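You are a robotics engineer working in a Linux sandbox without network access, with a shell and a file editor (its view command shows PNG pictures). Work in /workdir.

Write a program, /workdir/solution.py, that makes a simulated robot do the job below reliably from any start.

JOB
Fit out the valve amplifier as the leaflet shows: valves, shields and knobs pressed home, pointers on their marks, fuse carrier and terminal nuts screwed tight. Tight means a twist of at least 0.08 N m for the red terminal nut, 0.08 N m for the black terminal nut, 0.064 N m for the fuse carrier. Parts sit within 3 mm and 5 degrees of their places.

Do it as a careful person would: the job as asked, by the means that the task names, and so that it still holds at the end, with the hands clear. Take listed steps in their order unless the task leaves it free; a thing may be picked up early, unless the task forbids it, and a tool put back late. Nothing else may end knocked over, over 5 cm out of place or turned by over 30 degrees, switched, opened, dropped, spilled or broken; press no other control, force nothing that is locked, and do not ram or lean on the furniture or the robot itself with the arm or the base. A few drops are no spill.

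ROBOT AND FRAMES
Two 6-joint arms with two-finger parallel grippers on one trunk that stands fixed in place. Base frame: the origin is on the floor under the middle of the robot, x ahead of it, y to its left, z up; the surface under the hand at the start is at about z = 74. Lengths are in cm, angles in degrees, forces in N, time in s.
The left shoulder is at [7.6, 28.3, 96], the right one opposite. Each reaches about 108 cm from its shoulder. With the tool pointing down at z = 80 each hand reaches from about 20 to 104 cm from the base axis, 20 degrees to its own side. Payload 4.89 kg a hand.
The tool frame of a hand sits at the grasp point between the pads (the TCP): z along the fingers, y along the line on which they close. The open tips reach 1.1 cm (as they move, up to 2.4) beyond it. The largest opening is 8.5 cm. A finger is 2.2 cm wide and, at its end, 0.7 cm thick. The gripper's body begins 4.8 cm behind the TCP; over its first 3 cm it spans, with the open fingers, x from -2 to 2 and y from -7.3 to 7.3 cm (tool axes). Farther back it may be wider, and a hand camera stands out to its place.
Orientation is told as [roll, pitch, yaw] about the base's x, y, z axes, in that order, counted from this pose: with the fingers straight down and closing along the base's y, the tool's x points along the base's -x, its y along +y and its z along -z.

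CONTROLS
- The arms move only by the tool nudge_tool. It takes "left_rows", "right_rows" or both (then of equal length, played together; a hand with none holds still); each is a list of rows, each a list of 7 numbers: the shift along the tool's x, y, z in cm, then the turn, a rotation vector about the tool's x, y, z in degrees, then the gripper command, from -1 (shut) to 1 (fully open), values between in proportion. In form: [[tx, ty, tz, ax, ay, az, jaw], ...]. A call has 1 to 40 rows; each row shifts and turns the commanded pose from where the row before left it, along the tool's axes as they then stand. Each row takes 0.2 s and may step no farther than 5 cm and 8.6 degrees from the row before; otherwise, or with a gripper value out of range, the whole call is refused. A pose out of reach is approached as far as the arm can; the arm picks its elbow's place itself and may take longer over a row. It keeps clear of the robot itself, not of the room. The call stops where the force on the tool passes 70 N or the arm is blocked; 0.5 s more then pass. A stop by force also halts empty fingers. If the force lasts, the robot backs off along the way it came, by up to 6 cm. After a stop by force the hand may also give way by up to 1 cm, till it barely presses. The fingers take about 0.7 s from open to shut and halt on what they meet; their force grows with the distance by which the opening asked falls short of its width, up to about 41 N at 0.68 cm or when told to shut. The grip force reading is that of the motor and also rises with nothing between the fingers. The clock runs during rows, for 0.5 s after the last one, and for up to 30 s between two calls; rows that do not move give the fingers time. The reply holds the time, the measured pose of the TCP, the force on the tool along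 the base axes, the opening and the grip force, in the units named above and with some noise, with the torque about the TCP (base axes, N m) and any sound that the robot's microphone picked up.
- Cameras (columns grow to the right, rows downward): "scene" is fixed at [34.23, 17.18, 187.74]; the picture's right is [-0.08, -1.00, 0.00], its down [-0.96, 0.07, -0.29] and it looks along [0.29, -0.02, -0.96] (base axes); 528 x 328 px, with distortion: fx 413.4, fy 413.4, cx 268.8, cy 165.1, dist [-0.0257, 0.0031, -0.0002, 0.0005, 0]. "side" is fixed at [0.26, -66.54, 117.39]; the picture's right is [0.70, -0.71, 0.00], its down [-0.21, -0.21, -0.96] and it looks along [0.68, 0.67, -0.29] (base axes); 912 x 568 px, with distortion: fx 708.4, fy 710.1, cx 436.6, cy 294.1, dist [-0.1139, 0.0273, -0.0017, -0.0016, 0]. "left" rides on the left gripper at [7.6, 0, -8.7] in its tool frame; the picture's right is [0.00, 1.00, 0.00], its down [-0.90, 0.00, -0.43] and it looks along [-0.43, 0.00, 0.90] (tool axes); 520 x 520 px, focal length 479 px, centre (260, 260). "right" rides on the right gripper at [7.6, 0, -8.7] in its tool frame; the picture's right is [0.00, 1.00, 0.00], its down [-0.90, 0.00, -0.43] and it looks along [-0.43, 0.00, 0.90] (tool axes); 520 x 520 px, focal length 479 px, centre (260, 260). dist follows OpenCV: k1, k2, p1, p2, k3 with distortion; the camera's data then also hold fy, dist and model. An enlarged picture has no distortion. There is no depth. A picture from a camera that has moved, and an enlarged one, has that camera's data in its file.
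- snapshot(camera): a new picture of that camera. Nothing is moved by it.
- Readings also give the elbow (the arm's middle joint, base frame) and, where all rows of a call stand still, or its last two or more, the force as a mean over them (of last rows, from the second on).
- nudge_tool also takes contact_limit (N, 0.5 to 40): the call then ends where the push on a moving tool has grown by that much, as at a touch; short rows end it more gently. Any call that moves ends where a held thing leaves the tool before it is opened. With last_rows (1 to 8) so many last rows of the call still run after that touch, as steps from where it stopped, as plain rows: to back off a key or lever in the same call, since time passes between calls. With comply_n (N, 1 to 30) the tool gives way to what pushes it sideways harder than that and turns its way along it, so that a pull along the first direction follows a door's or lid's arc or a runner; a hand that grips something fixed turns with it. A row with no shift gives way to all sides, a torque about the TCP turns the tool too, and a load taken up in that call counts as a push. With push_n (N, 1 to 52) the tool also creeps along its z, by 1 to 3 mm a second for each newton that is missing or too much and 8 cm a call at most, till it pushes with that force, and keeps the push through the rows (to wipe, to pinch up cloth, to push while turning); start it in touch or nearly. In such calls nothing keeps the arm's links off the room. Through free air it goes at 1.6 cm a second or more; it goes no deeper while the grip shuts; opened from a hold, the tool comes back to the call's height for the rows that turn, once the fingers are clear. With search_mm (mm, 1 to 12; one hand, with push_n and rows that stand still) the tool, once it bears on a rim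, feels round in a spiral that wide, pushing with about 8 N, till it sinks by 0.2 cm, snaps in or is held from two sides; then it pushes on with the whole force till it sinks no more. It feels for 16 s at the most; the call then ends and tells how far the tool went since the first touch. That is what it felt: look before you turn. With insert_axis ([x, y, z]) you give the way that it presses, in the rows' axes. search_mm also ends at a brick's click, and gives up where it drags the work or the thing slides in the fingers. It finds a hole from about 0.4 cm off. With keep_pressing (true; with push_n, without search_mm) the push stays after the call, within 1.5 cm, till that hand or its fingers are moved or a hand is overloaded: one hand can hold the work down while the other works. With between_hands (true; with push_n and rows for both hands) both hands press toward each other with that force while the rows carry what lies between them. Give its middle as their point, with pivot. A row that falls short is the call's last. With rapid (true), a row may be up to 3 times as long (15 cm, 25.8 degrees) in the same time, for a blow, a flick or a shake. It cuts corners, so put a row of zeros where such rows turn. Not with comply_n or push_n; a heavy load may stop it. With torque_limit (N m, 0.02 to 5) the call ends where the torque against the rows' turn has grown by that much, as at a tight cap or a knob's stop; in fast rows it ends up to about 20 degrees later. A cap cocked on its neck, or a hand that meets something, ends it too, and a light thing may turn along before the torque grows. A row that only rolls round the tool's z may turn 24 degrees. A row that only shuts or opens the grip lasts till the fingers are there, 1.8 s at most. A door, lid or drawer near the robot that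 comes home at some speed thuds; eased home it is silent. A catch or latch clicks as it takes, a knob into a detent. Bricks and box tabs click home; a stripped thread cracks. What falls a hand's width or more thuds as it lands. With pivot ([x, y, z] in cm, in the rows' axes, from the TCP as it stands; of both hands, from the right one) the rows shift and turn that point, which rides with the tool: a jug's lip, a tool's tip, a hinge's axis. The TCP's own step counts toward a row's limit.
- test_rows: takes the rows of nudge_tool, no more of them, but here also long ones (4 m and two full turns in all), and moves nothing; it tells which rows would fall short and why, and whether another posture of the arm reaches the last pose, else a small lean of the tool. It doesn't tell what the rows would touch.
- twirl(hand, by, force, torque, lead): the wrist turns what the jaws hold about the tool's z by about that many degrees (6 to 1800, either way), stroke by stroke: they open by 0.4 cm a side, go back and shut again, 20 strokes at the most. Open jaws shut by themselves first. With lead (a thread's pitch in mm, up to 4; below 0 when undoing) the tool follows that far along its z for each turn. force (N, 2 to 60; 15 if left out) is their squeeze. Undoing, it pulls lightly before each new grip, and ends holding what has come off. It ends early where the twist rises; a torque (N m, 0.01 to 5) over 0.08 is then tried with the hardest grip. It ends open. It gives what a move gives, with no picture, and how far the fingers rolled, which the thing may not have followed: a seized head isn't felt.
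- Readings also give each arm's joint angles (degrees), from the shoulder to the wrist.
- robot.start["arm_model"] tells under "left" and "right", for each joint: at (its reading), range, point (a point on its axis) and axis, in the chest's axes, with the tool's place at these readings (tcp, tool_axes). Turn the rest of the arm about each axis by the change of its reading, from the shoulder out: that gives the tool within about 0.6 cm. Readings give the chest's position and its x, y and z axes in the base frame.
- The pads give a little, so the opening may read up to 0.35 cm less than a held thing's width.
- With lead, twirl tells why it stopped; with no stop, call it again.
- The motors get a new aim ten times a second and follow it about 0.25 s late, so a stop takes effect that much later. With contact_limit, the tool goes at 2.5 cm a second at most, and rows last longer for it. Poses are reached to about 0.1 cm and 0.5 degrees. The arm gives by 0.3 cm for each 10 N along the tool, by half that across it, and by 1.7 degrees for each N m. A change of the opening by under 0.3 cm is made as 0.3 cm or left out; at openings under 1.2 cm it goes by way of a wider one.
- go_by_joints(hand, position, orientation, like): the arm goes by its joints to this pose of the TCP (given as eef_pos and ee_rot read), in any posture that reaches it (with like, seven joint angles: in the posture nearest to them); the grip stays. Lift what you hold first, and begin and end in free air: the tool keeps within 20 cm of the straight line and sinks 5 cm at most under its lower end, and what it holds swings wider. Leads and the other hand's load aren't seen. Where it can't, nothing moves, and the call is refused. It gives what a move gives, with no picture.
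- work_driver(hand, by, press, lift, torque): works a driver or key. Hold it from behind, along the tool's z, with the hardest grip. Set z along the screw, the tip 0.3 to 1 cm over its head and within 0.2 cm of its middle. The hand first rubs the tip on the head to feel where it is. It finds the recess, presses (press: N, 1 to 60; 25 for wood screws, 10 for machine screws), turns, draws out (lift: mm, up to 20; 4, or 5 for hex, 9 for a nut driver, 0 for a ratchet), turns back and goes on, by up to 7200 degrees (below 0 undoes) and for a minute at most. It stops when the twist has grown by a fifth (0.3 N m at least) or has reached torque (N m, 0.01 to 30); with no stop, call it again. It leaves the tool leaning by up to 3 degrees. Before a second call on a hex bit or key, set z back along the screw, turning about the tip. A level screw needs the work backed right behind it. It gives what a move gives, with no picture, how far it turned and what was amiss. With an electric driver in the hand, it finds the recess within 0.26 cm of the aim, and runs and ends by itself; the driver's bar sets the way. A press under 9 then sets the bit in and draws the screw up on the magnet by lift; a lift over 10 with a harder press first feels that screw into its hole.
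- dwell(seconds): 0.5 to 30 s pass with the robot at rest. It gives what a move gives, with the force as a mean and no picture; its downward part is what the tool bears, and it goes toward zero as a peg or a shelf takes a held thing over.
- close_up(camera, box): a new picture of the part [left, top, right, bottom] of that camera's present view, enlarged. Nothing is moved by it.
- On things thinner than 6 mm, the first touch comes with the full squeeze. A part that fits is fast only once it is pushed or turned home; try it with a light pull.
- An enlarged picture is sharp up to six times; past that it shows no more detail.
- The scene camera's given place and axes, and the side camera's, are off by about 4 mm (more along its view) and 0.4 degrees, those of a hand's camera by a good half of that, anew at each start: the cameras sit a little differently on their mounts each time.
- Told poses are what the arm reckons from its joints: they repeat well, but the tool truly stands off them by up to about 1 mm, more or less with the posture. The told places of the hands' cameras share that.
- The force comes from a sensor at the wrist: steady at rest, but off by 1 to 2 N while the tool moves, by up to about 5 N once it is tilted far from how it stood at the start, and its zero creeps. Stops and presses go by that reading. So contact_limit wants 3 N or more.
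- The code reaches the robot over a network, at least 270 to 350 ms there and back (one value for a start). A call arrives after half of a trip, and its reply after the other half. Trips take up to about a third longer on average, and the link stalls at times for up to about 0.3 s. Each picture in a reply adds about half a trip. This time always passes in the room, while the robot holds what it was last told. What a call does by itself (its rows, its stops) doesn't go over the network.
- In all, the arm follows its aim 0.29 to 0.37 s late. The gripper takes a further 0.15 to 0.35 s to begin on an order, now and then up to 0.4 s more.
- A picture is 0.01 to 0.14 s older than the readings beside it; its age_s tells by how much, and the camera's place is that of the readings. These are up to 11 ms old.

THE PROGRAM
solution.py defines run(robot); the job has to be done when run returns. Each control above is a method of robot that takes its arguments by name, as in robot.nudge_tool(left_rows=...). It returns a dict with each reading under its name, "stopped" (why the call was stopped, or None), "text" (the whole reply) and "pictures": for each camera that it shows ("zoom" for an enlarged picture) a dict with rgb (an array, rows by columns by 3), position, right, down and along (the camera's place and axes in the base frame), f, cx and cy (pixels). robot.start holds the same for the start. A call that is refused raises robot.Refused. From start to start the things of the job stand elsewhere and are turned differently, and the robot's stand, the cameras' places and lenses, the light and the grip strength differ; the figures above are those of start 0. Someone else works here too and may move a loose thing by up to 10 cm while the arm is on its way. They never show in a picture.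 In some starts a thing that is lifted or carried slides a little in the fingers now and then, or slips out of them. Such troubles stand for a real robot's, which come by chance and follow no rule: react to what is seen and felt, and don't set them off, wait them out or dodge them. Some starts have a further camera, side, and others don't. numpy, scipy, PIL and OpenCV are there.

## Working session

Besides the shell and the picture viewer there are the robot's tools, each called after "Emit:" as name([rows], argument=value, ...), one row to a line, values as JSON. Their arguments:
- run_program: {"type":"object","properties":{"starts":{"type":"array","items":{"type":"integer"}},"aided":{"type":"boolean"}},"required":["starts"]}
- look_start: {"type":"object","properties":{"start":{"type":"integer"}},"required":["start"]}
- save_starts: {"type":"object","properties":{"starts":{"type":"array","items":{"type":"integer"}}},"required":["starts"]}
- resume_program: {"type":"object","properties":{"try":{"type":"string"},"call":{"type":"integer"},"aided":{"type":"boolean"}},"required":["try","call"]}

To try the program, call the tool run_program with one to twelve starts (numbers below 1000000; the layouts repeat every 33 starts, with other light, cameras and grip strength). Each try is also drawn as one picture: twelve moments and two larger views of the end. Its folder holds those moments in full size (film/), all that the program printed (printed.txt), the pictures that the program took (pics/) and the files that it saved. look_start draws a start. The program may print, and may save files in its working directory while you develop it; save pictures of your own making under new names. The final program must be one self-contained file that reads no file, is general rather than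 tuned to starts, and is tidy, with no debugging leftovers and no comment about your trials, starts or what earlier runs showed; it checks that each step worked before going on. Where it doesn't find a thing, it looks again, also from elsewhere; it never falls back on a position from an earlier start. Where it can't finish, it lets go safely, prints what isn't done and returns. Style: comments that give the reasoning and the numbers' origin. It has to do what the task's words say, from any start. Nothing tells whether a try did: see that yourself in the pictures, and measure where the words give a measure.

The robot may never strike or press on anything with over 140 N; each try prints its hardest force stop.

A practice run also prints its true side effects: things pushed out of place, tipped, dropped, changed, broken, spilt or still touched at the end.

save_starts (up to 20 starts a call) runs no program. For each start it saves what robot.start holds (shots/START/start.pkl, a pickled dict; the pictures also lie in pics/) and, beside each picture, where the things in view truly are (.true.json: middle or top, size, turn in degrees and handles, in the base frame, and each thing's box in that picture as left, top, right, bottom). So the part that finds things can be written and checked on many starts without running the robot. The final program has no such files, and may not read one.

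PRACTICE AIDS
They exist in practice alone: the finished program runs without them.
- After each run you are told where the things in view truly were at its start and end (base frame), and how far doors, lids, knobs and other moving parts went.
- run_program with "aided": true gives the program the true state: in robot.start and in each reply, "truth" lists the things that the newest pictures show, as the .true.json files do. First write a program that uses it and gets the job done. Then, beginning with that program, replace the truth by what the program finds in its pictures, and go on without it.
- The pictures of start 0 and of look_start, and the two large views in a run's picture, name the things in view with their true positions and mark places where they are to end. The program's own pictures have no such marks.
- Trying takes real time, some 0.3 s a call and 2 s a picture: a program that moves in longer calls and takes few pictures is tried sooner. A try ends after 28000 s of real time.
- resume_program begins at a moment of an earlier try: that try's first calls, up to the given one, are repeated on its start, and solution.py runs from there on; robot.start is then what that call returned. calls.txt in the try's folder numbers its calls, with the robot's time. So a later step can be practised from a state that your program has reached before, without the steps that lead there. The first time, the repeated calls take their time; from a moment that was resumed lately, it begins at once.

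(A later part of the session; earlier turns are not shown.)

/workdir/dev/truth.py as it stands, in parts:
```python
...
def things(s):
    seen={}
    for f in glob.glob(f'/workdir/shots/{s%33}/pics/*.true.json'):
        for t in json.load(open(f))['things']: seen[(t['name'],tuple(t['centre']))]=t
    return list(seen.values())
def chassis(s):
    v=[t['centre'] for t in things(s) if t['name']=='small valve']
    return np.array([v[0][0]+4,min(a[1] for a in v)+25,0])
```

```bash
cd /workdir; cat src/65_parts.py src/70_arms.py
```

```text
# ----------------------------------------------------------------------------
# Finding the parts
# ----------------------------------------------------------------------------

LEAST_MERIT = 0.25


def part_edges(part, views, reach):
    found = []
    for view in views:
        points, tangents, seen = part.shape.edges(part.pose.p, part.axis, view.camera.p)
        seen = seen & view.shows(points)
        if seen.sum() > 5:
            found.append(find_edges(view, points[seen], tangents[seen], reach))
    return found


def fitted(part, views, leeway, axes=np.eye(3), reaches=(0.4, 0.3, 0.2, 0.12)):
    """The part moved onto its edges in the views, and their support. It has so much
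    leeway along these axes (cm) and about them (radians)."""
    basis, drift = np.kron(np.eye(2), axes), np.zeros(6)
    for reach in reaches:
        found = part_edges(part, views, reach)
        if not found:
            return part, 0.0
        jacobian = np.vstack([slopes(edges, part.middle) for edges in found]) @ basis
        step = robust_step(jacobian, found, reach / 2, drift, leeway)
        drift += step
        part = replace(part, pose=moved(part.pose, basis @ step, part.middle))
    return part, support(part_edges(part, views, 0.12))


def poses_of(shape, guesses):
    """Poses from rows of: the middle, and the axis at any length."""
    axes = unit(guesses[:, 3:])
    return Pose(guesses[:, :3] - axes * shape.length / 2, axes_about(axes))


def float_height(bench, shape, poses):
    """How far a part so placed is above the ground."""
    s = np.linspace(0, shape.length, 9)
    axis = poses.R[..., 2]
    points = bench.local(poses.p[:, None] + s[:, None] * axis[:, None])
    radii = np.array([shape.radius_at(a) for a in s]) * length(axis[:, None, :2])
    in_hole = (length(points[:, :1, :2] - RACK_HOLES[:, :2]) < 0.4).any(-1) & (axis[:, 2] > 0.97)
    return (points[..., 2] - radii - ground_height(points)).min(-1) + in_hole * shape.sections[0].s1


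def likeness(bench, shape, poses, views):
    """How well the tints agree with a part so placed, 1 at best, less for floating or sinking."""
    tints = tints_at(views, place(poses, shape.inside))
    agree = np.take_along_axis(tints, shape.inside_tints[None, :, None], -1)[..., 0].mean(-1)
    return agree - 0.3 * np.maximum(np.abs(float_height(bench, shape, poses)) - 0.15, 0)


def outline_score(shape, poses, views, width):
    """The share of a part's edges that have an edge of the pictures within `width`."""
    total, count = 0, 3
    for view in views:
        points, tangents, seen = (a[:, ::2] for a in shape.edges(poses.p, poses.R[..., 2], view.camera.p))
        seen = seen & view.shows(points)
        total = total + (crispness(view, points, tangents, width) * seen).sum(-1)
        count = count + seen.sum(-1)
    return total / count


def thinned(points, spacing):
    """The numbers of those points that keep this far from all earlier ones."""
    left, kept = np.arange(len(points)), []
    while len(left):
        kept.append(left[0])
        left = left[length(points[left] - points[left[0]]) > spacing]
    return np.array(kept, int)


def spots(bench, views, around=None, radius=np.inf):
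    """Points just above the ground where the tints say that something is."""
    xy = grid(np.arange(*TABLE[0], 0.4), np.arange(*TABLE[1], 0.4))
    xy = xy[(length(xy[:, None] - RACK_HOLES[:, :2]) > RACK_HOLES[:, 3] + 0.5).all(-1)]
    points = bench.at(*xy.T, ground_height(xy) + 1.1)
    if around is not None:
        points = points[length((points - around)[:, :2]) < radius]
    tints = tints_at(views, points)
    strength = np.maximum(tints[:, [TINTS.index(a) for a in ("grey", "red", "brown")]].sum(-1),
                          0.7 * tints[:, TINTS.index("dim")])
    points = points[np.argsort(-strength)[:min((strength > 0.3).sum(), 5000)]]
    return points[thinned(points, 0.7)]


def resting_guesses(bench, shape, places):
    """For each place, the ways in which a shape can stand there or lie across it."""
    axes = np.vstack([UP, -UP, heading(middles(24) * 360)])
    guesses = np.dstack(np.broadcast_arrays(*places.T[..., None], *axes.T)).reshape(-1, 6)
    guesses[:, 2] -= float_height(bench, shape, poses_of(shape, guesses))
    return guesses.reshape(len(places), len(axes), 6)


def nearest_views(views, point, count):
    """The views that show the point in most detail."""
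    return sorted((view for view in views if view.shows(point)),
                  key=lambda view: length(view.camera.p - point) / view.f)[:count]


def best_fit(bench, shape, guesses, views):
    """The best fit that these guesses lead to, as (merit, part). The best guess that
    stands, the best on its head and a few that lie each get their chance."""
    def score(rows):
        poses = poses_of(shape, rows)
        return outline_score(shape, poses, views, 0.15) + likeness(bench, shape, poses, views)

    guesses = guesses[np.argsort(-score(guesses))]
    lying = guesses[np.abs(guesses[:, 5]) < 0.5]
    guesses = np.vstack([guesses[guesses[:, 5] > 0.5][:1], guesses[guesses[:, 5] < -0.5][:1],
                         lying[thinned(lying[:, 3:], 0.45)[:4]]])
    lies = np.abs(guesses[:, None, 5:]) < 0.5
    spread = np.where(lies, [0.25, 0.25, 0.1, 0.12, 0.12, 0.01 * shape.length], [0.25, 0.25, 0.05, 0, 0, 0])
    guesses, scores = climb(score, guesses, spread, rounds=4, tries=20)
    fits = [fitted(Part(shape, Pose(*pose)), views, [0.5] * 3 + [0.3] * 3, reaches=(0.3, 0.2, 0.12))
            for pose in zip(*poses_of(shape, guesses[scores > scores.max() - 0.3]))]
    return max(((merit(bench, part, views, edges), part) for part, edges in fits), key=lambda a: a[0])


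def candidates(bench, shape, views, places, count):
    """The shape fitted at the places whose tints suit it best, as (merit, part)."""
    guesses = resting_guesses(bench, shape, places)
    scores = likeness(bench, shape, poses_of(shape, guesses.reshape(-1, 6)), views).reshape(len(places), -1)
    order = np.argsort(-scores.max(1))
    found = []
    for k in order[thinned(places[order], 0.8 + shape.radius)[:count]]:
        if scores[k].max() > 0.3:
            near = (length(places - places[k]) < 1.3)[:, None] & (scores > scores[k].max() - 0.5)
            found.append(best_fit(bench, shape, guesses[near], nearest_views(views, places[k], 4)))
    return found


def in_racks(bench, shape, views):
    """The shape fitted in each rack hole that is made for it, as (merit, part)."""
    plug, found = shape.sections[0], []
    for x, y, z, radius in RACK_HOLES:
        part = Part(shape, Pose(bench.at(x, y, z - plug.s1), bench.frame.R))
        if 0 < radius - plug.r0 < 0.2 and plug.s1 < shape.length - 1.2:
            near = nearest_views(views, part.middle, 4)
            part, edges = fitted(part, near, [0.1] * 3 + [0.03] * 3, reaches=(0.25, 0.15))
            found.append((merit(bench, part, near, edges), part))
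    return found


def merit(bench, part, views, edges):
    """How sure it is that the part is there. The edges count most."""
    return edges * (0.4 + 0.6 * max(likeness(bench, part.shape, stack([part.pose]), views)[0], 0))


def overlap(part, solids):
    return clearance(solids, *part.spheres()) < -0.45


def find_parts(bench, views, wanted, around=None, radius=np.inf):
    """Looks for these shapes wherever no known part lies. Large shapes come first,
    since a small one can pass for a piece of them."""
    wanted, found = list(wanted), []; find_parts.options = []
    places = spots(bench, views, around, radius)
    for large in (True, False):
        taken = [solid for part in bench.parts + found for solid in part.solids()]
        places = places[clearance(taken, places[:, None], 0) > 0.2]
        options = []
        for shape in dict.fromkeys(a for a in wanted if (a.length > 6) == large):
            options += in_racks(bench, shape, views)
            if len(places):
                options += candidates(bench, shape, views, places, 6 + 2 * wanted.count(shape))
        for score, part in sorted(options, key=lambda a: -a[0]):
            if score > LEAST_MERIT and part.shape in wanted and not overlap(part, taken):
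                wanted.remove(part.shape)
                found.append(part); part.score = score
                taken += part.solids()
        find_parts.options += options
    return found
# ----------------------------------------------------------------------------
# Moving the arms
# ----------------------------------------------------------------------------

# Per row: a little under the 5 cm and 8.6 degrees that nudge_tool allows.
FREE_STEP, CARRY_STEP, NEAR_STEP, TURN_STEP = 4.7, 3.5, 2.0, 8.2
MAX_ROWS = 40
# Room kept on the way. The arm cuts corners and lags, by up to a centimetre.
TRAVEL_ROOM = 1.6

# Directions from which a camera may look at a place: up to 66 degrees off the vertical.
LOOKOUTS = np.array([UP] + [
    np.cos(np.radians(lean)) * UP + np.sin(np.radians(lean)) * heading(a)
    for lean in (11, 22, 33, 44, 55, 66) for a in middles(min(lean // 2 + 1, 20)) * 360])


def line(start, end):
    """The straight path between two poses, as a function of 0..1."""
    about = turn_between(start.R, end.R)
    return lambda t: Pose(start.p + t[:, None] * (end.p - start.p), start.R @ turn(t[:, None] * about))


def joint_path(hand, poses):
    """The path through these poses that is straight in the joints, so that it
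    stays within reach and within the joints' ranges."""
    joints = posture(hand, stack(poses)).joints
    way = np.append(0, np.cumsum(length(np.diff(joints, axis=0) * [1, 1, 1, 0.4, 0.4, 0.2]) + 1e-6))
    return lambda t: tool_pose(hand, np.stack([np.interp(t * way[-1], way, q) for q in joints.T], -1))


def paced(path, step):
    """Poses along a path, a row apart, with a gentle start and end."""
    t = np.linspace(0, 1, 301)
    poses = path(t)
    effort = np.maximum(length(np.diff(poses.p, axis=0)) / step,
                        length(turn_between(poses.R[:-1], poses.R[1:])) / TURN_STEP)
    effort = np.append(0, np.cumsum(effort + 1e-9))
    for count in itertools.count(1):
        pace = np.minimum(1, 0.4 * np.minimum(np.arange(count) + 1, count - np.arange(count)))
        if pace.sum() >= effort[-1]:
            return path(np.interp(np.cumsum(pace) * effort[-1] / pace.sum(), effort, t))


class Link:
    """The robot's controls and its newest readings."""

    def __init__(self, robot):
        self.robot, self.reading = robot, robot.start

    def call(self, control, **arguments):
        try:
            reply = getattr(self.robot, control)(**arguments)
        except self.robot.Refused as refusal:
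            raise Trouble(f"{control} was refused: {refusal}") from None
        if "left_eef_pos" in reply:
            self.reading = reply
        return reply


class Arm:
    def __init__(self, hand, link, bench):
        self.hand, self.link, self.bench = hand, link, bench
        self.other = None
        self.asked_opening = FULL_OPENING
        self.held = None
        self.mount = IDENTITY  # how the camera sits against its told place

    def read(self, name):
        return np.array(self.link.reading[f"{self.hand}_{name}"], float)

    @property
    def pose(self):
        return Pose(self.read("eef_pos"), tool_axes(*self.read("ee_rot")))

    @property
    def opening(self):
        return float(np.clip(self.read("grip_width"), 0, FULL_OPENING))

    def solids(self):
        return arm_solids(self.hand, self.pose, self.opening)

    def obstacles(self, but=()):
        return self.bench.obstacles(but) + self.other.solids()

    def room(self, poses, obstacles, opening=None, load=None):
        """For each pose, the least gap between the obstacles and the arm, the
        hand and what it carries (spheres in the tool frame); -1 if out of reach."""
        centres, radii = hand_spheres(self.opening if opening is None else opening)
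        if load is not None:
            centres, radii = np.vstack([centres, load[0]]), np.append(radii, load[1])
        arm_centres, arm_radii = arm_spheres(self.hand, poses)
        gap = clearance(obstacles, np.concatenate([place(poses, centres), arm_centres], -2),
                        np.append(radii, arm_radii))
        return np.where(posture(self.hand, poses).slack > -3, gap, -1)

    def rows(self, poses):
        """Rows from the present pose through these."""
        here = self.pose
        p, R = np.vstack([here.p, poses.p]), np.concatenate([here.R[None], poses.R])
        shifts = (np.diff(p, axis=0)[:, None] @ R[:-1])[:, 0]
        return [self.row(*step) for step in zip(shifts, turn_between(R[:-1], R[1:]))]

    def row(self, shift=(0, 0, 0), about=(0, 0, 0)):
        jaw = np.clip(2 * self.asked_opening / FULL_OPENING - 1, -1, 1)
        return [float(a) for a in (*shift, *about, jaw)]

    def nudge(self, rows, **options):
        for first in range(0, len(rows), MAX_ROWS):
            reply = self.link.call("nudge_tool", **{self.hand + "_rows": rows[first:first + MAX_ROWS]},
                                   **options)
            if reply["stopped"]:
                break
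        return reply

    def follow(self, path, step):
        """Runs along a path through free air, and checks that it got there."""
        poses = paced(path, step)
        reply = self.nudge(self.rows(poses) + [self.row()])
        if reply["stopped"]:
            raise Trouble(f"the {self.hand} arm was stopped on its way: {reply['stopped']}")
        if length(self.pose.p - poses.p[-1]) > 1.5:
            raise Trouble(f"the {self.hand} arm fell short of where it was sent")

    def move(self, goal, step=NEAR_STEP):
        self.follow(line(self.pose, goal), step)

    def settle(self, goal):
        """Takes out what is left of a move's error, to a third of a millimetre."""
        for _ in range(3):
            if length(self.pose.p - goal.p) < 0.03 and length(turn_between(self.pose.R, goal.R)) < 0.3:
                return
            self.nudge(self.rows(paced(line(self.pose, goal), NEAR_STEP)) + [self.row()])

    def grip(self, opening):
        self.asked_opening = opening
        return self.nudge([self.row()])

    def raised(self, pose, height):
        """The pose lifted to this height, and drawn towards the shoulder as far
        as it must be to stay within reach."""
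        inward = unit((SHOULDER * [1, SIDE[self.hand], 1] - pose.p) * [1, 1, 0])
        p = pose.p + max(height - pose.p[2], 0) * UP + np.arange(0, 30, 2)[:, None] * inward
        reached = posture(self.hand, Pose(p, np.broadcast_to(pose.R, (len(p), 3, 3)))).slack > -1
        return Pose(p[reached.argmax()], pose.R) if reached.any() else pose

    def route(self, goal):
        """The lowest free path to the goal, or None. A low path is short, and
        what may slip from the fingers on it does not fall far."""
        start, obstacles = self.pose, self.obstacles()
        load = self.held and self.held.spheres()
        ends = self.room(stack([start, goal]), obstacles, load=load) - 0.15
        halfway = pick_out(joint_path(self.hand, [start, goal])(np.array([0.5])), 0)
        for height, inward in ((0, 0), (8, 0), (13, 0), (18, 0), (23, 0), (18, 15), (29, 0),
                               (29, 15), (36, 0), (36, 25), (45, 10)):
            height += TABLE_HEIGHT
            stops = [start, self.raised(start, height), self.raised(goal, height), goal]
            if inward:
                stops.insert(2, self.raised(shifted(halfway, -inward * X), height))
            path = joint_path(self.hand, stops)
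            poses = path(np.linspace(0, 1, 70))
            # Near its ends a path can't have more room than they have.
            wanted = np.minimum.reduce([np.full(70, TRAVEL_ROOM)] + [
                room + 0.2 * length(poses.p - end.p) for room, end in zip(ends, (start, goal))])
            if (self.room(poses, obstacles, load=load) >= wanted).all():
                return path
        return None

    def travel(self, goal):
        path = self.route(goal)
        if path is None and not self.other.held:
            self.other.park()
            path = self.route(goal)
        if path is None:
            raise Trouble(f"there is no free way for the {self.hand} arm")
        self.follow(path, CARRY_STEP if self.held else FREE_STEP)

    def parking_pose(self):
        return Pose(np.array([38, SIDE[self.hand] * 50, TABLE_HEIGHT + 30]), tool_axes(0, 0, 0))

    def park(self):
        if length(self.pose.p - self.parking_pose().p) > 5:
            path = self.route(self.parking_pose())
            if path is None:
                raise Trouble(f"the {self.hand} arm can't get out of the way")
            self.follow(path, FREE_STEP)

    def lookout(self, target, distance, cost, facing=None):
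        """The best free pose from which the camera looks at the target. `cost`
        rates the camera's places; 1 is worth as much as a 120 degree move."""
        rolls = np.arange(0, 360, 30)
        eyes = np.repeat(target + distance * LOOKOUTS, len(rolls), 0)
        axes = axes_about(unit(target - eyes), X) @ turn(np.tile(rolls, len(LOOKOUTS))[:, None] * UP)
        poses = compose(Pose(eyes, axes), inverse(CAMERA))
        there = posture(self.hand, poses)
        way = np.abs(there.joints - posture(self.hand, self.pose).joints).max(-1)
        costs = np.repeat(cost(target + distance * LOOKOUTS), len(rolls)) + way / 120
        if facing is not None:
            costs += angle(axes[..., 1] * [1, 1, 0], facing) / 30
        order = [k for k in np.argsort(costs) if there.slack[k] > 2]
        obstacles = self.obstacles()
        for first in range(0, len(order), 60):
            batch = pick_out(poses, order[first:first + 60])
            free = self.room(batch, obstacles) > TRAVEL_ROOM + 0.6
            if free.any():
                return pick_out(batch, free.argmax())
        raise Trouble(f"the {self.hand} camera can't get near enough to look")

    def picture(self, target=None, width=None):
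        """A view from the hand's camera; with a target, enlarged to this width round it."""
        if target is None:
            picture = self.link.call("snapshot", camera=self.hand)["pictures"][self.hand]
        else:
            whole = self.link.robot.start["pictures"][self.hand]
            camera = compose(compose(self.pose, CAMERA), self.mount)
            x, y, depth = (target - camera.p) @ camera.R
            size = len(whole["rgb"])
            half = np.clip(whole["f"] * width / depth, size / 6, size) / 2
            u, v = np.clip(np.array([x, y]) * whole["f"] / depth + size / 2, half, size - half)
            frame = [int(round(a)) for a in (u - half, v - half, u + half, v + half)]
            picture = self.link.call("close_up", camera=self.hand, box=frame)["pictures"]["zoom"]
        view = View(picture, self.hand, self.mount)
        view.blockers = finger_solids(view.tool, self.opening) + self.other.solids()
        return view
```

```bash
cd /workdir; for f in build.py S.py D.py lab.py p1.py p2.py o8.py log.py e6.py e7.py mk7.py fake.py ed.py m.py truth.py; do echo "#### $f"; cat dev/$f; done; wc dev/e7data.py
```

```text
#### build.py
"""Concatenate src/*.py (and optional dev footers) into a file."""
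import sys,glob
def source(extra=()):
    parts=[open(f).read().strip('\n') for f in sorted(glob.glob('/workdir/src/*.py'))]+[open(f).read() for f in extra]
    return '\n\n\n'.join(parts)+'\n'
if __name__=='__main__':
    open('/workdir/solution.py','w').write(source(sys.argv[1:]))
    compile(open('/workdir/solution.py').read(),'solution.py','exec')
#### S.py
"""from S import *  -> everything of the present sources."""
import sys,glob
sys.path.insert(0,'/workdir/dev')
for _f in sorted(glob.glob('/workdir/src/*.py')):
    exec(compile(open(_f).read(),_f,'exec'),globals())
np.set_printoptions(precision=2,suppress=True,linewidth=200)
#### D.py
from S import *
import pickle, time, os
from truth import things, chassis
from mont import mont
def survey(run):
    """views of a logged run, with the told tool pose and opening"""
    log=pickle.load(open(run+'/log.pkl','rb')); files=sorted(f for f in glob.glob(run+'/pics/*.png') if '/000_' not in f)
    out=[]; rd=None; k=0; note=None
    for c,a,r,*_ in log:
        if c=='note': note=a; continue
        if 'left_eef_pos' in r and c not in('snapshot','close_up'): rd=r
        for name,p in r['pictures'].items():
            p=dict(p); p['rgb']=cv2.imread(files[k])[...,::-1]; h=a['camera']
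            if h in HANDS:
                tool=Pose(np.array(rd[h+'_eef_pos']),tool_axes(*rd[h+'_ee_rot'])); o=min(rd[h+'_grip_width'],8.5)
                v=View(p,h); v.blockers=finger_solids(v.tool,o); v.opening=o; v.reply=r; v.before=rd
            else: v=View(p,h)
            v.note=note; v.rgb=p['rgb']; v.file=files[k]; out.append(v); k+=1
    return out
def startno(run): return int(run.split('start')[-1])
def start_scene(s):
    st=pickle.load(open(f'/workdir/shots/{s%33}/start.pkl','rb')); return View(st['pictures']['scene'],'scene')
def draw(view,items,scale=2,gamma=1.3,crop=None):
    im=cv2.resize((255*(view.rgb[...,::-1]/255.)**(1/gamma)).astype(np.uint8),None,fx=scale,fy=scale,interpolation=cv2.INTER_CUBIC)
    for pts,col in items:
        for u,v in (view.project(pts.reshape(-1,3))[0]+0.5)*scale-0.5:
            if abs(u)<1e4 and abs(v)<1e4: cv2.circle(im,(int(u*16),int(v*16)),12,col,-1,cv2.LINE_AA,4)
    if crop is not None:
        c,w=crop; (u,v),d=view.project(c); h=w/2*view.f/d*scale
        M=np.array([[200/h,0,200-(u+.5)*scale*200/h],[0,200/h,200-(v+.5)*scale*200/h]]); im=cv2.warpAffine(im,M,(400,400),flags=cv2.INTER_AREA)
    return im
#### lab.py
"""Calibrated survey views + labelled part poses, cached."""
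from D import *
SH={s.name:s for s in (POWER_VALVE,RECTIFIER,SMALL_VALVE,SHIELD,KNOB,RED_NUT,BLACK_NUT,FUSE_CARRIER)}
def prepared(run):
    s=startno(run); V=[v for v in survey(run) if v.source in HANDS][:18]
    b=Bench(level_frame(*chassis(s)[:2],74,0)); m,b.support=calibrate(b,V); b.mounts=m
    return b,V
def truths(s): return [t for t in things(s) if t['name'] in SH]
#### p1.py
from lab import *
L=pickle.load(open('dev/labels.pkl','rb'))
def ready(s,run=None):
    b,V=prepared(run or f'runs/008_start{s}')
    for v in V: v.expect(b.furniture()[:-2])
    for h in HANDS:
        W=[v for v in V if v.source==h]; c=colour_cast(W)
        for v in W: classify(v,c); v.cast=c
    b.leaflet,sc=find_leaflet(b,V)
    for v in V: v.expect(b.obstacles()); classify(v,v.cast)
    b.cloths=find_cloths(b,V)
    return b,V,sc
if __name__=='__main__':
  for s in map(int,sys.argv[1:]):
    t0=time.time(); b,V,sc=ready(s); t1=time.time(); P=spots(b,V)
    print(s,'leaflet',b.local(b.leaflet.p),bearing(b.leaflet.R[:,0]).round(1),round(sc,2),'cloths',[(b.local(h.pose.p),(h.field<0).sum(),(h.field<0).any((0,1)).sum()) for h in b.cloths],'spots',len(P),round(t1-t0,1))
    for name,sh in SH.items():
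        t0=time.time(); T=[Part(sh,Pose(*p)) for n,p,_,_ in L[s] if n==name]
        C=candidates(b,sh,V,P,len(T)*4+8); good=[[] for t in T]; bad=[]
        for p,e,c in C:
            k=[i for i,t in enumerate(T) if length(t.middle-p.middle)<.5 and (abs(dot(t.axis,p.axis)) if sh in(SHIELD,) else dot(t.axis,p.axis))>.95]
            (good[k[0]] if k else bad).append((round(e*c,2),round(e,2),round(float(c),2)))
        f=lambda x:'%.2f/%.2f'%x[1:]
        print(f'  {name:19}',[f(max(g)) if g else None for g in good],'| bad',[f(x) for x in sorted(bad)[::-1][:4]],round(time.time()-t0,1))
#### p2.py
from p1 import *
KIT=[RED_NUT,BLACK_NUT,FUSE_CARRIER]+3*[KNOB]+2*[SMALL_VALVE,SHIELD]+[RECTIFIER]+4*[POWER_VALVE]
def report(s,F):
    T=truths(s); row=''; used=set()
    for p in sorted(F,key=lambda p:list(SH).index(p.shape.name)):
        t=min((t for t in T if t['name']==p.shape.name),key=lambda t:length(p.middle-t['centre'])); d=length(p.middle-t['centre']); dt=angle(p.axis,UP)-t['tilt']
        row+=' %s%.2f'%(p.shape.name[:2],getattr(p,'score',0))+('' if d<.35 and abs(dt)<8 else '(!%.1f %d)'%(d,dt))
    return row
if __name__=='__main__':
  for s in map(int,sys.argv[1:]):
    b,V,sc=ready(s); t0=time.time(); F=find_parts(b,V,KIT)
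    taken=[a for p in F for a in p.solids()]
    rest=[(round(float(m),2),p.shape.name[:2]) for m,p in sorted(find_parts.options,key=lambda a:-a[0]) if not overlap(p,taken)][:2]
    print(s,len(F),report(s,F),rest,round(time.time()-t0,1))
#### o8.py
from p2 import *
ims=[]
for a in sys.argv[1:]:
    s,name=a.split(':'); s=int(s); b,V,_=ready(s); F=find_parts(b,V,KIT)
    for t in truths(s):
        if t['name'].startswith(name) and not any(p.shape.name==t['name'] and length(p.middle-t['centre'])<.38 for p in F):
            c=np.array(t['centre']); W=[v for v in V if v.frames(v.project(c)[0])]
            print(s,t['name'],b.local(c),t['tilt'],[bool(v.shows(c)) for v in W],tints_at(V,c[None]))
            row=[]
            for v in W[:5]:
                it=[(spots(b,V),(0,0,255))]
                for p in F:
                    if length(p.middle-c)<3: P,T,k=p.shape.edges(p.pose.p,p.axis,v.camera.p); it.append((P[k],(0,255,255)))
                row.append(cv2.resize(draw(v,it,scale=3,crop=(c,SH[t['name']].length+4)),(200,200),interpolation=cv2.INTER_AREA))
            ims+=row+[np.zeros((200,200,3),np.uint8)]*(5-len(row))
cv2.imwrite('view/a.png',mont(ims,10))
#### log.py
# ---- development only: log every call ----
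import pickle as _pickle, time as _time
np.set_printoptions(precision=2, suppress=True, linewidth=200)
_LOG = []
_call = Link.call
def _logged(self, control, **arguments):
    t0 = _time.time()
    reply = _call(self, control, **arguments)
    slim = {k: v for k, v in reply.items() if k != "pictures"}
    slim["pictures"] = {c: {k: v for k, v in p.items() if k != "rgb"} for c, p in reply.get("pictures", {}).items()}
    _LOG.append((control, arguments, slim, _time.time() - t0, _time.process_time()))
    return reply
Link.call = _logged
def _save():
    _pickle.dump(_LOG, open("log.pkl", "wb"))
#### e6.py
def slant(lean, towards):
    return np.cos(np.radians(lean)) * UP + np.sin(np.radians(lean)) * heading(towards)
SURVEY = [((-27, 13, 0), 42, (0, 0), None),
          ((-3, 5, DECK), 27, (25, 180), 0),
          ((-3, 6, DECK), 25, (15, 200), -100),
          ((-3, 8, DECK), 25, (30, 120), 90),
          ((10, 27, 0), 40, (10, 120), None),
          ((13, 41, 0), 42, (12, 150), None),
          ((-3, 44, 0), 42, (0, 0), None),
          ((-25, 38, 0), 42, (0, 0), None),
          ((-9, 24, 0), 40, (20, 180), None)]
def run(robot):
    T0 = _time.time()
    link = Link(robot)
    frame, score = find_board([View(robot.start["pictures"]["scene"], "scene")])
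    bench = Bench(frame)
    arms = [Arm(h, link, bench) for h in HANDS]
    arms[0].other, arms[1].other = arms[1], arms[0]
    try:
        for arm in arms:
            arm.other.park()
            s = SIDE[arm.hand]
            for (x, y, z), distance, (lean, towards), facing in SURVEY:
                target = bench.at(x, s * y, z); wish = frame.R @ slant(lean, s * towards)
                goal = arm.lookout(target, distance, lambda eyes: angle(eyes - target, wish) / 12,
                                   None if facing is None else heading(s * facing))
                arm.travel(goal)
                print(arm.hand, link.reading["t"], arm.pose.p - goal.p, turn_between(arm.pose.R, goal.R), posture(arm.hand, goal).joints)
                v = arm.picture()
                print("   cam off", compose(inverse(arm.pose), v.told).p - CAMERA.p, turn_between(compose(arm.pose, CAMERA).R, v.told.R))
        arm.park()
        link.call("snapshot", camera="scene")
    except Trouble as t:
        print("TROUBLE", t)
    print("real", _time.time() - T0, "cpu", _time.process_time(), "robot", link.reading["t"])
    _save()
#### e7.py
def run(robot):
    d = min(_D.values(), key=lambda d: length(np.array(d['key']) - robot.start['left_eef_pos']))
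    P = lambda a: Pose(np.array(a[0]), np.array(a[1]))
    SH = {s.name: s for s in (POWER_VALVE, RECTIFIER, SMALL_VALVE, SHIELD, KNOB, RED_NUT, BLACK_NUT, FUSE_CARRIER)}
    link = Link(robot); bench = Bench(P(d['frame'])); bench.leaflet = P(d['leaflet'])
    bench.parts = [Part(SH[n], P((p, R))) for n, p, R in d['parts']]
    arms = {h: Arm(h, link, bench) for h in HANDS}
    arms['left'].other, arms['right'].other = arms['right'], arms['left']
    for h in HANDS: arms[h].mount = P(d['mounts'][h])
    bench.obstacles0 = bench.obstacles
    bench.obstacles = lambda but=(): bench.obstacles0(but) + [box(bench.frame, (-22, 4), (44, 70), (0, 13)), box(bench.frame, (-20, 10), (-62, -44), (0, 5))]
    n = 0
    for h in HANDS:
        arm = arms[h]; arm.other.park()
        for i in d['todo']:
            part = bench.parts[i]
            if (bench.local(part.middle)[1] > 0) != (h == 'left'): continue
            used = []
            for k in range(6):
                def cost(eyes):
                    e = unit(eyes - part.middle)
                    return sum(np.maximum(55 - angle(e, u), 0) / 12 for u in used) + 0 * e[:, 0] + 3 * hidden(bench.obstacles([part]), part.middle, eyes)
                try:
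                    goal = arm.lookout(part.middle, 21, cost); arm.travel(goal)
                except Trouble as t:
                    continue
                used.append(unit(compose(goal, CAMERA).p - part.middle))
                if n < 6:
                    for _ in range(3): arm.nudge([arm.row()])
                n += 1
                _LOG.append(('note', {'part': i}, {'pictures': {}}))
                arm.picture(part.middle, part.shape.length + 2.5)
    arm.park()
    _save()
#### mk7.py
from p1 import *
D={}
for s,pick in((0,lambda n,p:True),(5,lambda n,p:n in('rectifier valve','small valve','pointer knob','valve shield')),(4,lambda n,p:n in('black terminal nut','rectifier valve','fuse carrier','valve shield','power valve')),(7,lambda n,p:n in('power valve','small valve','valve shield','pointer knob'))):
    b,V,_=ready(s)
    parts=[(n,p[0].tolist(),p[1].tolist()) for n,p,_,_ in L[s]]
    seen=set(); todo=[]
    for i,(n,p,_,_) in enumerate(L[s]):
        key=(n,abs(p[1][2,2])>.7, p[0][1]>0 if n=='valve shield' else 0)
        if pick(n,p) and key not in seen: seen.add(key); todo.append(i)
    st=pickle.load(open(f'shots/{s}/start.pkl','rb'))
    D[s]=dict(key=list(map(float,st['left_eef_pos'])),frame=(b.frame.p.tolist(),b.frame.R.tolist()),leaflet=(b.leaflet.p.tolist(),b.leaflet.R.tolist()),mounts={h:(m.p.tolist(),m.R.tolist()) for h,m in b.mounts.items()},parts=parts,todo=todo)
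    print(s,len(todo))
open('dev/e7data.py','w').write('_D='+repr(D)+'\n')
#### fake.py
"""A kinematic stand-in for the robot (no physics, blank pictures)."""
import pickle, numpy as np
from scipy.spatial.transform import Rotation
class Fake:
    class Refused(Exception): pass
    def __init__(s,start,G):
        s.start=pickle.load(open(f'/workdir/shots/{start}/start.pkl','rb')); s.G=G
        s.r={k:v for k,v in s.start.items() if k!='pictures'}; s.r['pictures']={}
    def nudge_tool(s,**kw):
        G=s.G
        for h in G['HANDS']:
            rows=kw.get(h+'_rows')
            if not rows: continue
            p=np.array(s.r[h+'_eef_pos']); R=G['tool_axes'](*s.r[h+'_ee_rot'])
            assert len(rows)<=40
            for r in rows:
                assert np.linalg.norm(r[:3])<=5 and (np.linalg.norm(r[3:6])<=8.6 or np.linalg.norm(r[3:5])<1e-6),r
                p=p+R@r[:3]; R=R@G['turn'](np.array(r[3:6]))
            s.r=dict(s.r); s.r[h+'_eef_pos']=p; s.r[h+'_ee_rot']=Rotation.from_matrix(R@np.diag([-1,1,-1.])).as_euler('xyz',degrees=True)
            s.r[h+'_grip_width']=(r[6]+1)*4.25; s.r['t']=round(s.r['t']+0.2*len(rows)+0.9,1)
        return s.r
    def close_up(s,camera,box): return {"pictures":{"zoom":s.snapshot(camera)["pictures"][camera]},"stopped":None}
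    def snapshot(s,camera):
        G=s.G; pic=dict(s.start['pictures'][camera])
        if camera in G['HANDS']:
            c=G['compose'](G['Pose'](np.array(s.r[camera+'_eef_pos']),G['tool_axes'](*s.r[camera+'_ee_rot'])),G['CAMERA'])
            pic.update(position=c.p,right=c.R[:,0],down=c.R[:,1],along=c.R[:,2])
        return {'pictures':{camera:pic},'stopped':None}
#### ed.py
def sub(f,a,b,cnt=1):
    s=open(f).read(); assert a in s,(f,a); open(f,'w').write(s.replace(a,b,cnt))
def between(f,a,b,new):
    s=open(f).read(); i=s.index(a); j=s.index(b,i) if b else len(s); open(f,'w').write(s[:i]+new+s[j:])
#### m.py
import sys,cv2,glob,numpy as np
sys.path.insert(0,'dev')
from mont import mont
# usage: m.py out cols size gain files...
out,cols,size,gain=sys.argv[1],int(sys.argv[2]),int(sys.argv[3]),float(sys.argv[4])
ims=[]
for f in sys.argv[5:]:
    im=cv2.imread(f)
    s=size/max(im.shape[:2]); im=cv2.resize(im,None,fx=s,fy=s,interpolation=cv2.INTER_AREA if s<1 else cv2.INTER_LINEAR)
    im=(255*(im/255.)**(1/gain)).astype(np.uint8)
    cv2.putText(im,f.split('/')[-1][:-4],(3,14),0,0.45,(0,255,255),1)
    ims.append(im)
cv2.imwrite('view/'+out+'.png',mont(ims,cols))
#### truth.py
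import json,glob,numpy as np
def things(s):
    seen={}
    for f in glob.glob(f'/workdir/shots/{s%33}/pics/*.true.json'):
        for t in json.load(open(f))['things']: seen[(t['name'],tuple(t['centre']))]=t
    return list(seen.values())
def chassis(s):
    v=[t['centre'] for t in things(s) if t['name']=='small valve']
    return np.array([v[0][0]+4,min(a[1] for a in v)+25,0])
    1  1116 21745 dev/e7data.py
```

View /workdir/start0/pics/000_side.png

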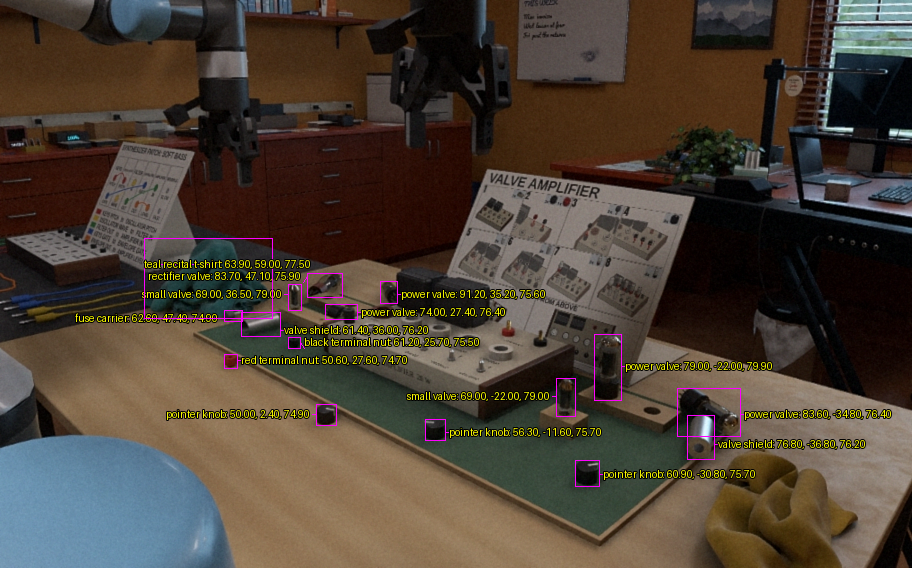

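```bash
cd /workdir; ls runs/009_start0/pics | head -80 | tr '\n' ' '; python - <<'E'
import sys; sys.path.insert(0,'dev')
from truth import *
for s in range(33):
    c=chassis(s); row=f'{s:2} ({c[0]:.0f},{c[1]:.0f}) '
    for t in sorted(things(s),key=lambda t:t['name']):
        n={'power valve':'P','rectifier valve':'R','small valve':'s','valve shield':'S','pointer knob':'k','red terminal nut':'r','black terminal nut':'b','fuse carrier':'f'}.get(t['name'])
        if n and n!='s': row+=f"{n}{t['centre'][0]-c[0]:.0f},{t['centre'][1]-c[1]:.0f}/{t['tilt']:.0f} "
    print(row)
E
```

```text
000_left.json 000_left.png 000_right.json 000_right.png 000_scene.json 000_scene.png 000_side.json 000_side.png 007_zoom.json 007_zoom.png 013_zoom.json 013_zoom.png 019_zoom.json 019_zoom.png 025_zoom.json 025_zoom.png 031_zoom.json 031_zoom.png 037_zoom.json 037_zoom.png 040_zoom.json 040_zoom.png 042_zoom.json 042_zoom.png 045_zoom.json 045_zoom.png 047_zoom.json 047_zoom.png 050_zoom.json 050_zoom.png 052_zoom.json 052_zoom.png 055_zoom.json 055_zoom.png 057_zoom.json 057_zoom.png 060_zoom.json 060_zoom.png 062_zoom.json 062_zoom.png 065_zoom.json 065_zoom.png 067_zoom.json 067_zoom.png 070_zoom.json 070_zoom.png 072_zoom.json 072_zoom.png 075_zoom.json 075_zoom.png 077_zoom.json 077_zoom.png 080_zoom.json 080_zoom.png 082_zoom.json 082_zoom.png 085_zoom.json 085_zoom.png 087_zoom.json 087_zoom.png 090_zoom.json 090_zoom.png 092_zoom.json 092_zoom.png 095_zoom.json 095_zoom.png 097_zoom.json 097_zoom.png 099_zoom.json 099_zoom.png 102_zoom.json 102_zoom.png 104_zoom.json 104_zoom.png 106_zoom.json 106_zoom.png 109_zoom.json 109_zoom.png 111_zoom.json 111_zoom.png  0 (73,3) b-12,23/0 f-10,44/90 k-17,-15/0 k-23,-1/0 k-12,-34/0 P1,24/92 P18,32/93 P6,-25/0 P11,-38/92 R11,44/87 r-22,25/0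 S-12,33/90 S4,-40/90 
 1 (83,8) b-22,15/0 f-1,30/90 k-23,-9/0 k-19,-24/0 k-10,-36/0 P12,22/92 P1,26/92 P9,-38/92 P20,-31/92 R19,30/86 r-22,9/90 S-16,21/90 S-6,-30/90 
 2 (83,-12) b-16,10/0 f-10,35/90 k-26,-23/0 k-18,-24/0 k-13,-36/0 P10,39/92 P6,23/0 P5,-37/92 P-3,-44/86 R10,32/0 r-15,18/0 S-18,25/90 S6,-42/100 
 3 (73,3) b-19,9/0 f-2,37/90 k-23,-18/0 k-17,-10/0 k-10,-38/0 P12,38/93 P6,23/0 P14,-26/85 P9,-38/92 R16,27/87 r-11,25/0 S-20,26/90 S-1,-34/90 
 4 (73,-2) b-23,7/90 f-7,36/90 k-22,-13/0 k-23,-1/0 k-12,-32/0 P14,42/92 P1,39/92 P-8,-46/92 P14,-32/85 R17,28/87 r-19,31/0 S-14,31/90 S11,-37/90 
 5 (83,-12) b-11,24/0 f-0,33/90 k-23,-9/86 k-20,-29/0 k-12,-29/0 P14,41/92 P18,25/92 P-6,-41/82 P15,-33/85 R6,30/0 r-16,12/0 S-18,34/90 S7,-37/90 
 6 (83,-2) b-20,26/0 f-4,22/90 k-23,-10/0 k-20,-4/0 k-10,-37/0 P10,45/92 P20,20/92 P2,-41/82 P14,-37/92 R11,35/87 r-14,10/0 S-16,32/90 S12,-27/89 
 7 (83,-7) b-25,13/0 f-24,37/90 k-15,-0/0 k-20,-19/0 k-11,-39/0 P13,24/97 P11,32/0 P15,-34/92 P-4,-29/92 R12,42/97 r-15,17/0 S-12,27/90 S8,-38/90 
 8 (68,-7) b-14,10/0 f-23,35/90 k-14,-16/0 k-10,-24/0 k-18,-37/0 P6,37/0 P14,46/92 P2,-23/92 P15,-36/85 R11,31/87 r-11,26/0 S-18,20/90 S4,-38/90 
 9 (73,-7) b-19,15/0 f-2,23/90 k-19,-19/0 k-32,-14/0 k-27,-32/0 P14,29/84 P11,22/92 P0,-25/92 P0,-40/94 R14,41/87 r-12,33/0 S-17,31/90 S-6,-36/90 
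10 (68,3) b-10,26/0 f-10,31/90 k-16,-11/0 k-22,-28/0 k-11,-30/0 P1,27/92 P14,22/88 P-0,-36/92 P-6,-42/82 R17,34/86 r-25,14/0 S-14,30/90 S0,-26/90 
11 (83,-12) b-16,14/0 f-17,38/90 k-17,-7/0 k-8,-29/0 k-20,-32/0 P10,38/93 P11,22/92 P0,-46/92 P10,-35/92 R1,25/87 r-22,16/0 S-14,17/90 S-4,-36/90 
12 (83,-12) b-16,12/0 f-10,40/90 k-22,-18/0 k-16,-2/0 k-14,-37/0 P11,36/0 P9,43/99 P0,-37/93 P-0,-25/92 R16,30/87 r-12,20/0 S-19,33/90 S-6,-44/97 
13 (83,-7) b-28,18/0 f-1,40/90 k-17,-17/0 k-20,-29/0 k-18,-36/0 P11,35/92 P6,23/0 P-0,-39/92 P19,-43/92 R9,44/87 r-29,11/0 S-14,13/90 S-7,-44/90 
14 (78,-7) b-14,22/0 f-8,29/90 k-17,-6/0 k-19,-21/0 k-18,-35/0 P14,42/85 P0,29/93 P11,-34/92 P5,-37/92 R12,28/85 r-19,17/0 S-30,27/90 S-6,-32/90 
15 (78,-2) b-18,22/0 f-19,36/90 k-14,-8/0 k-33,-19/0 k-15,-35/0 P13,31/82 P12,37/92 P11,-21/92 P6,-37/92 R6,30/0 r-17,14/0 S-35,14/90 S-5,-38/90 
16 (78,-2) b-23,8/0 f-7,27/90 k-9,-24/0 k-16,-6/0 k-8,-33/0 P15,33/85 P1,24/92 P9,-37/93 P-2,-43/85 R5,50/86 r-20,21/0 S-24,16/90 S2,-31/90 
17 (73,3) b-20,33/0 f-15,38/90 k-16,-27/0 k-31,-4/0 k-14,-38/0 P9,42/100 P20,32/92 P14,-26/100 P20,-36/92 R17,25/88 r-25,13/0 S-23,8/99 S0,-40/90 
18 (78,3) b-20,12/0 f-11,41/96 k-19,-17/0 k-16,-7/0 k-27,-34/0 P15,31/85 P6,23/0 P8,-40/96 P-7,-38/92 R14,26/96 r-18,28/0 S-26,10/90 S1,-43/90 
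19 (78,-12) b-19,12/0 f-17,37/90 k-14,-1/0 k-30,-21/0 k-10,-38/0 P6,44/92 P14,38/84 P8,-46/93 P0,-30/92 R1,29/87 r-11,27/0 S-31,11/90 S0,-40/90 
20 (68,-2) b-29,7/0 f-12,38/90 k-14,-12/0 k-17,-6/0 k-11,-32/0 P14,34/100 P15,48/92 P11,-25/92 P-6,-38/92 R16,23/88 r-13,13/0 S-9,26/90 S3,-39/90 
21 (78,-7) b-10,22/0 f-18,34/90 k-20,-15/0 k-13,-10/0 k-10,-29/0 P16,34/85 P10,42/101 P9,-38/92 P-3,-31/92 R2,23/87 r-23,22/0 S-15,13/90 S-5,-39/90 
22 (78,-2) b-22,28/0 f-13,37/90 k-16,-28/0 k-22,-17/23 k-9,-29/0 P10,38/92 P11,21/92 P11,-32/92 P8,-38/92 R14,28/79 r-23,11/0 S-15,10/90 S17,-25/90 
23 (83,8) b-27,9/0 f-19,35/90 k-22,-3/21 k-22,-17/86 k-32,-31/0 P12,44/92 P6,37/0 P9,-37/92 P1,-25/92 R14,29/79 r-23,19/0 S-9,31/90 S-1,-33/90 
24 (83,-2) b-10,20/0 f-15,40/90 k-18,-0/0 k-25,-5/0 k-11,-39/0 P7,45/92 P22,31/92 P-4,-35/92 P16,-31/92 R2,30/87 r-16,8/0 S-20,33/90 S12,-38/90 
25 (73,-12) b-20,12/0 f-14,43/90 k-16,-6/0 k-23,-3/0 k-24,-31/0 P0,48/92 P15,25/85 P6,-42/100 P0,-34/92 R18,37/87 r-17,29/0 S-27,24/90 S12,-33/91 
26 (68,-7) b-19,19/0 f-5,39/90 k-26,-21/0 k-19,-15/0 k-18,-34/0 P13,49/92 P6,23/0 P11,-25/93 P-2,-40/90 R20,29/86 r-28,9/0 S-16,31/90 S6,-38/90 
27 (83,-7) b-19,27/0 f-10,24/90 k-22,-20/0 k-20,-12/0 k-10,-31/0 P1,46/92 P21,38/92 P16,-37/85 P11,-26/92 R1,36/87 r-20,14/0 S-16,15/90 S-0,-38/90 
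28 (78,-7) b-13,6/0 f-20,34/90 k-13,-15/0 k-10,-23/0 k-22,-30/25 P1,37/92 P20,36/92 P-2,-34/92 P13,-21/97 R6,30/0 r-12,34/0 S-18,20/90 S1,-25/90 
29 (78,3) b-27,31/0 f-8,40/90 k-20,-20/0 k-15,-22/0 k-11,-33/0 P16,36/85 P1,28/92 P-1,-32/92 P-5,-39/92 R17,28/86 r-23,24/0 S-18,12/90 S17,-26/90 
30 (68,-2) b-23,14/90 f-17,37/90 k-25,-20/0 k-17,-4/0 k-30,-30/0 P6,37/0 P20,31/92 P6,-44/92 P9,-48/91 R0,31/87 r-12,24/0 S-32,15/90 S-6,-32/90 
31 (78,-7) b-14,8/0 f-14,39/90 k-17,-10/0 k-23,-18/0 k-10,-31/0 P22,38/92 P15,25/85 P-11,-46/92 P2,-37/92 R1,32/87 r-23,19/0 S-32,10/90 S14,-33/90 
32 (73,-12) b-20,6/0 f-2,38/90 k-26,-12/0 k-18,-10/0 k-35,-30/0 P4,44/92 P10,29/92 P-1,-39/92 P19,-31/92 R14,43/87 r-31,18/0 S-24,15/98 S-6,-41/105 
```

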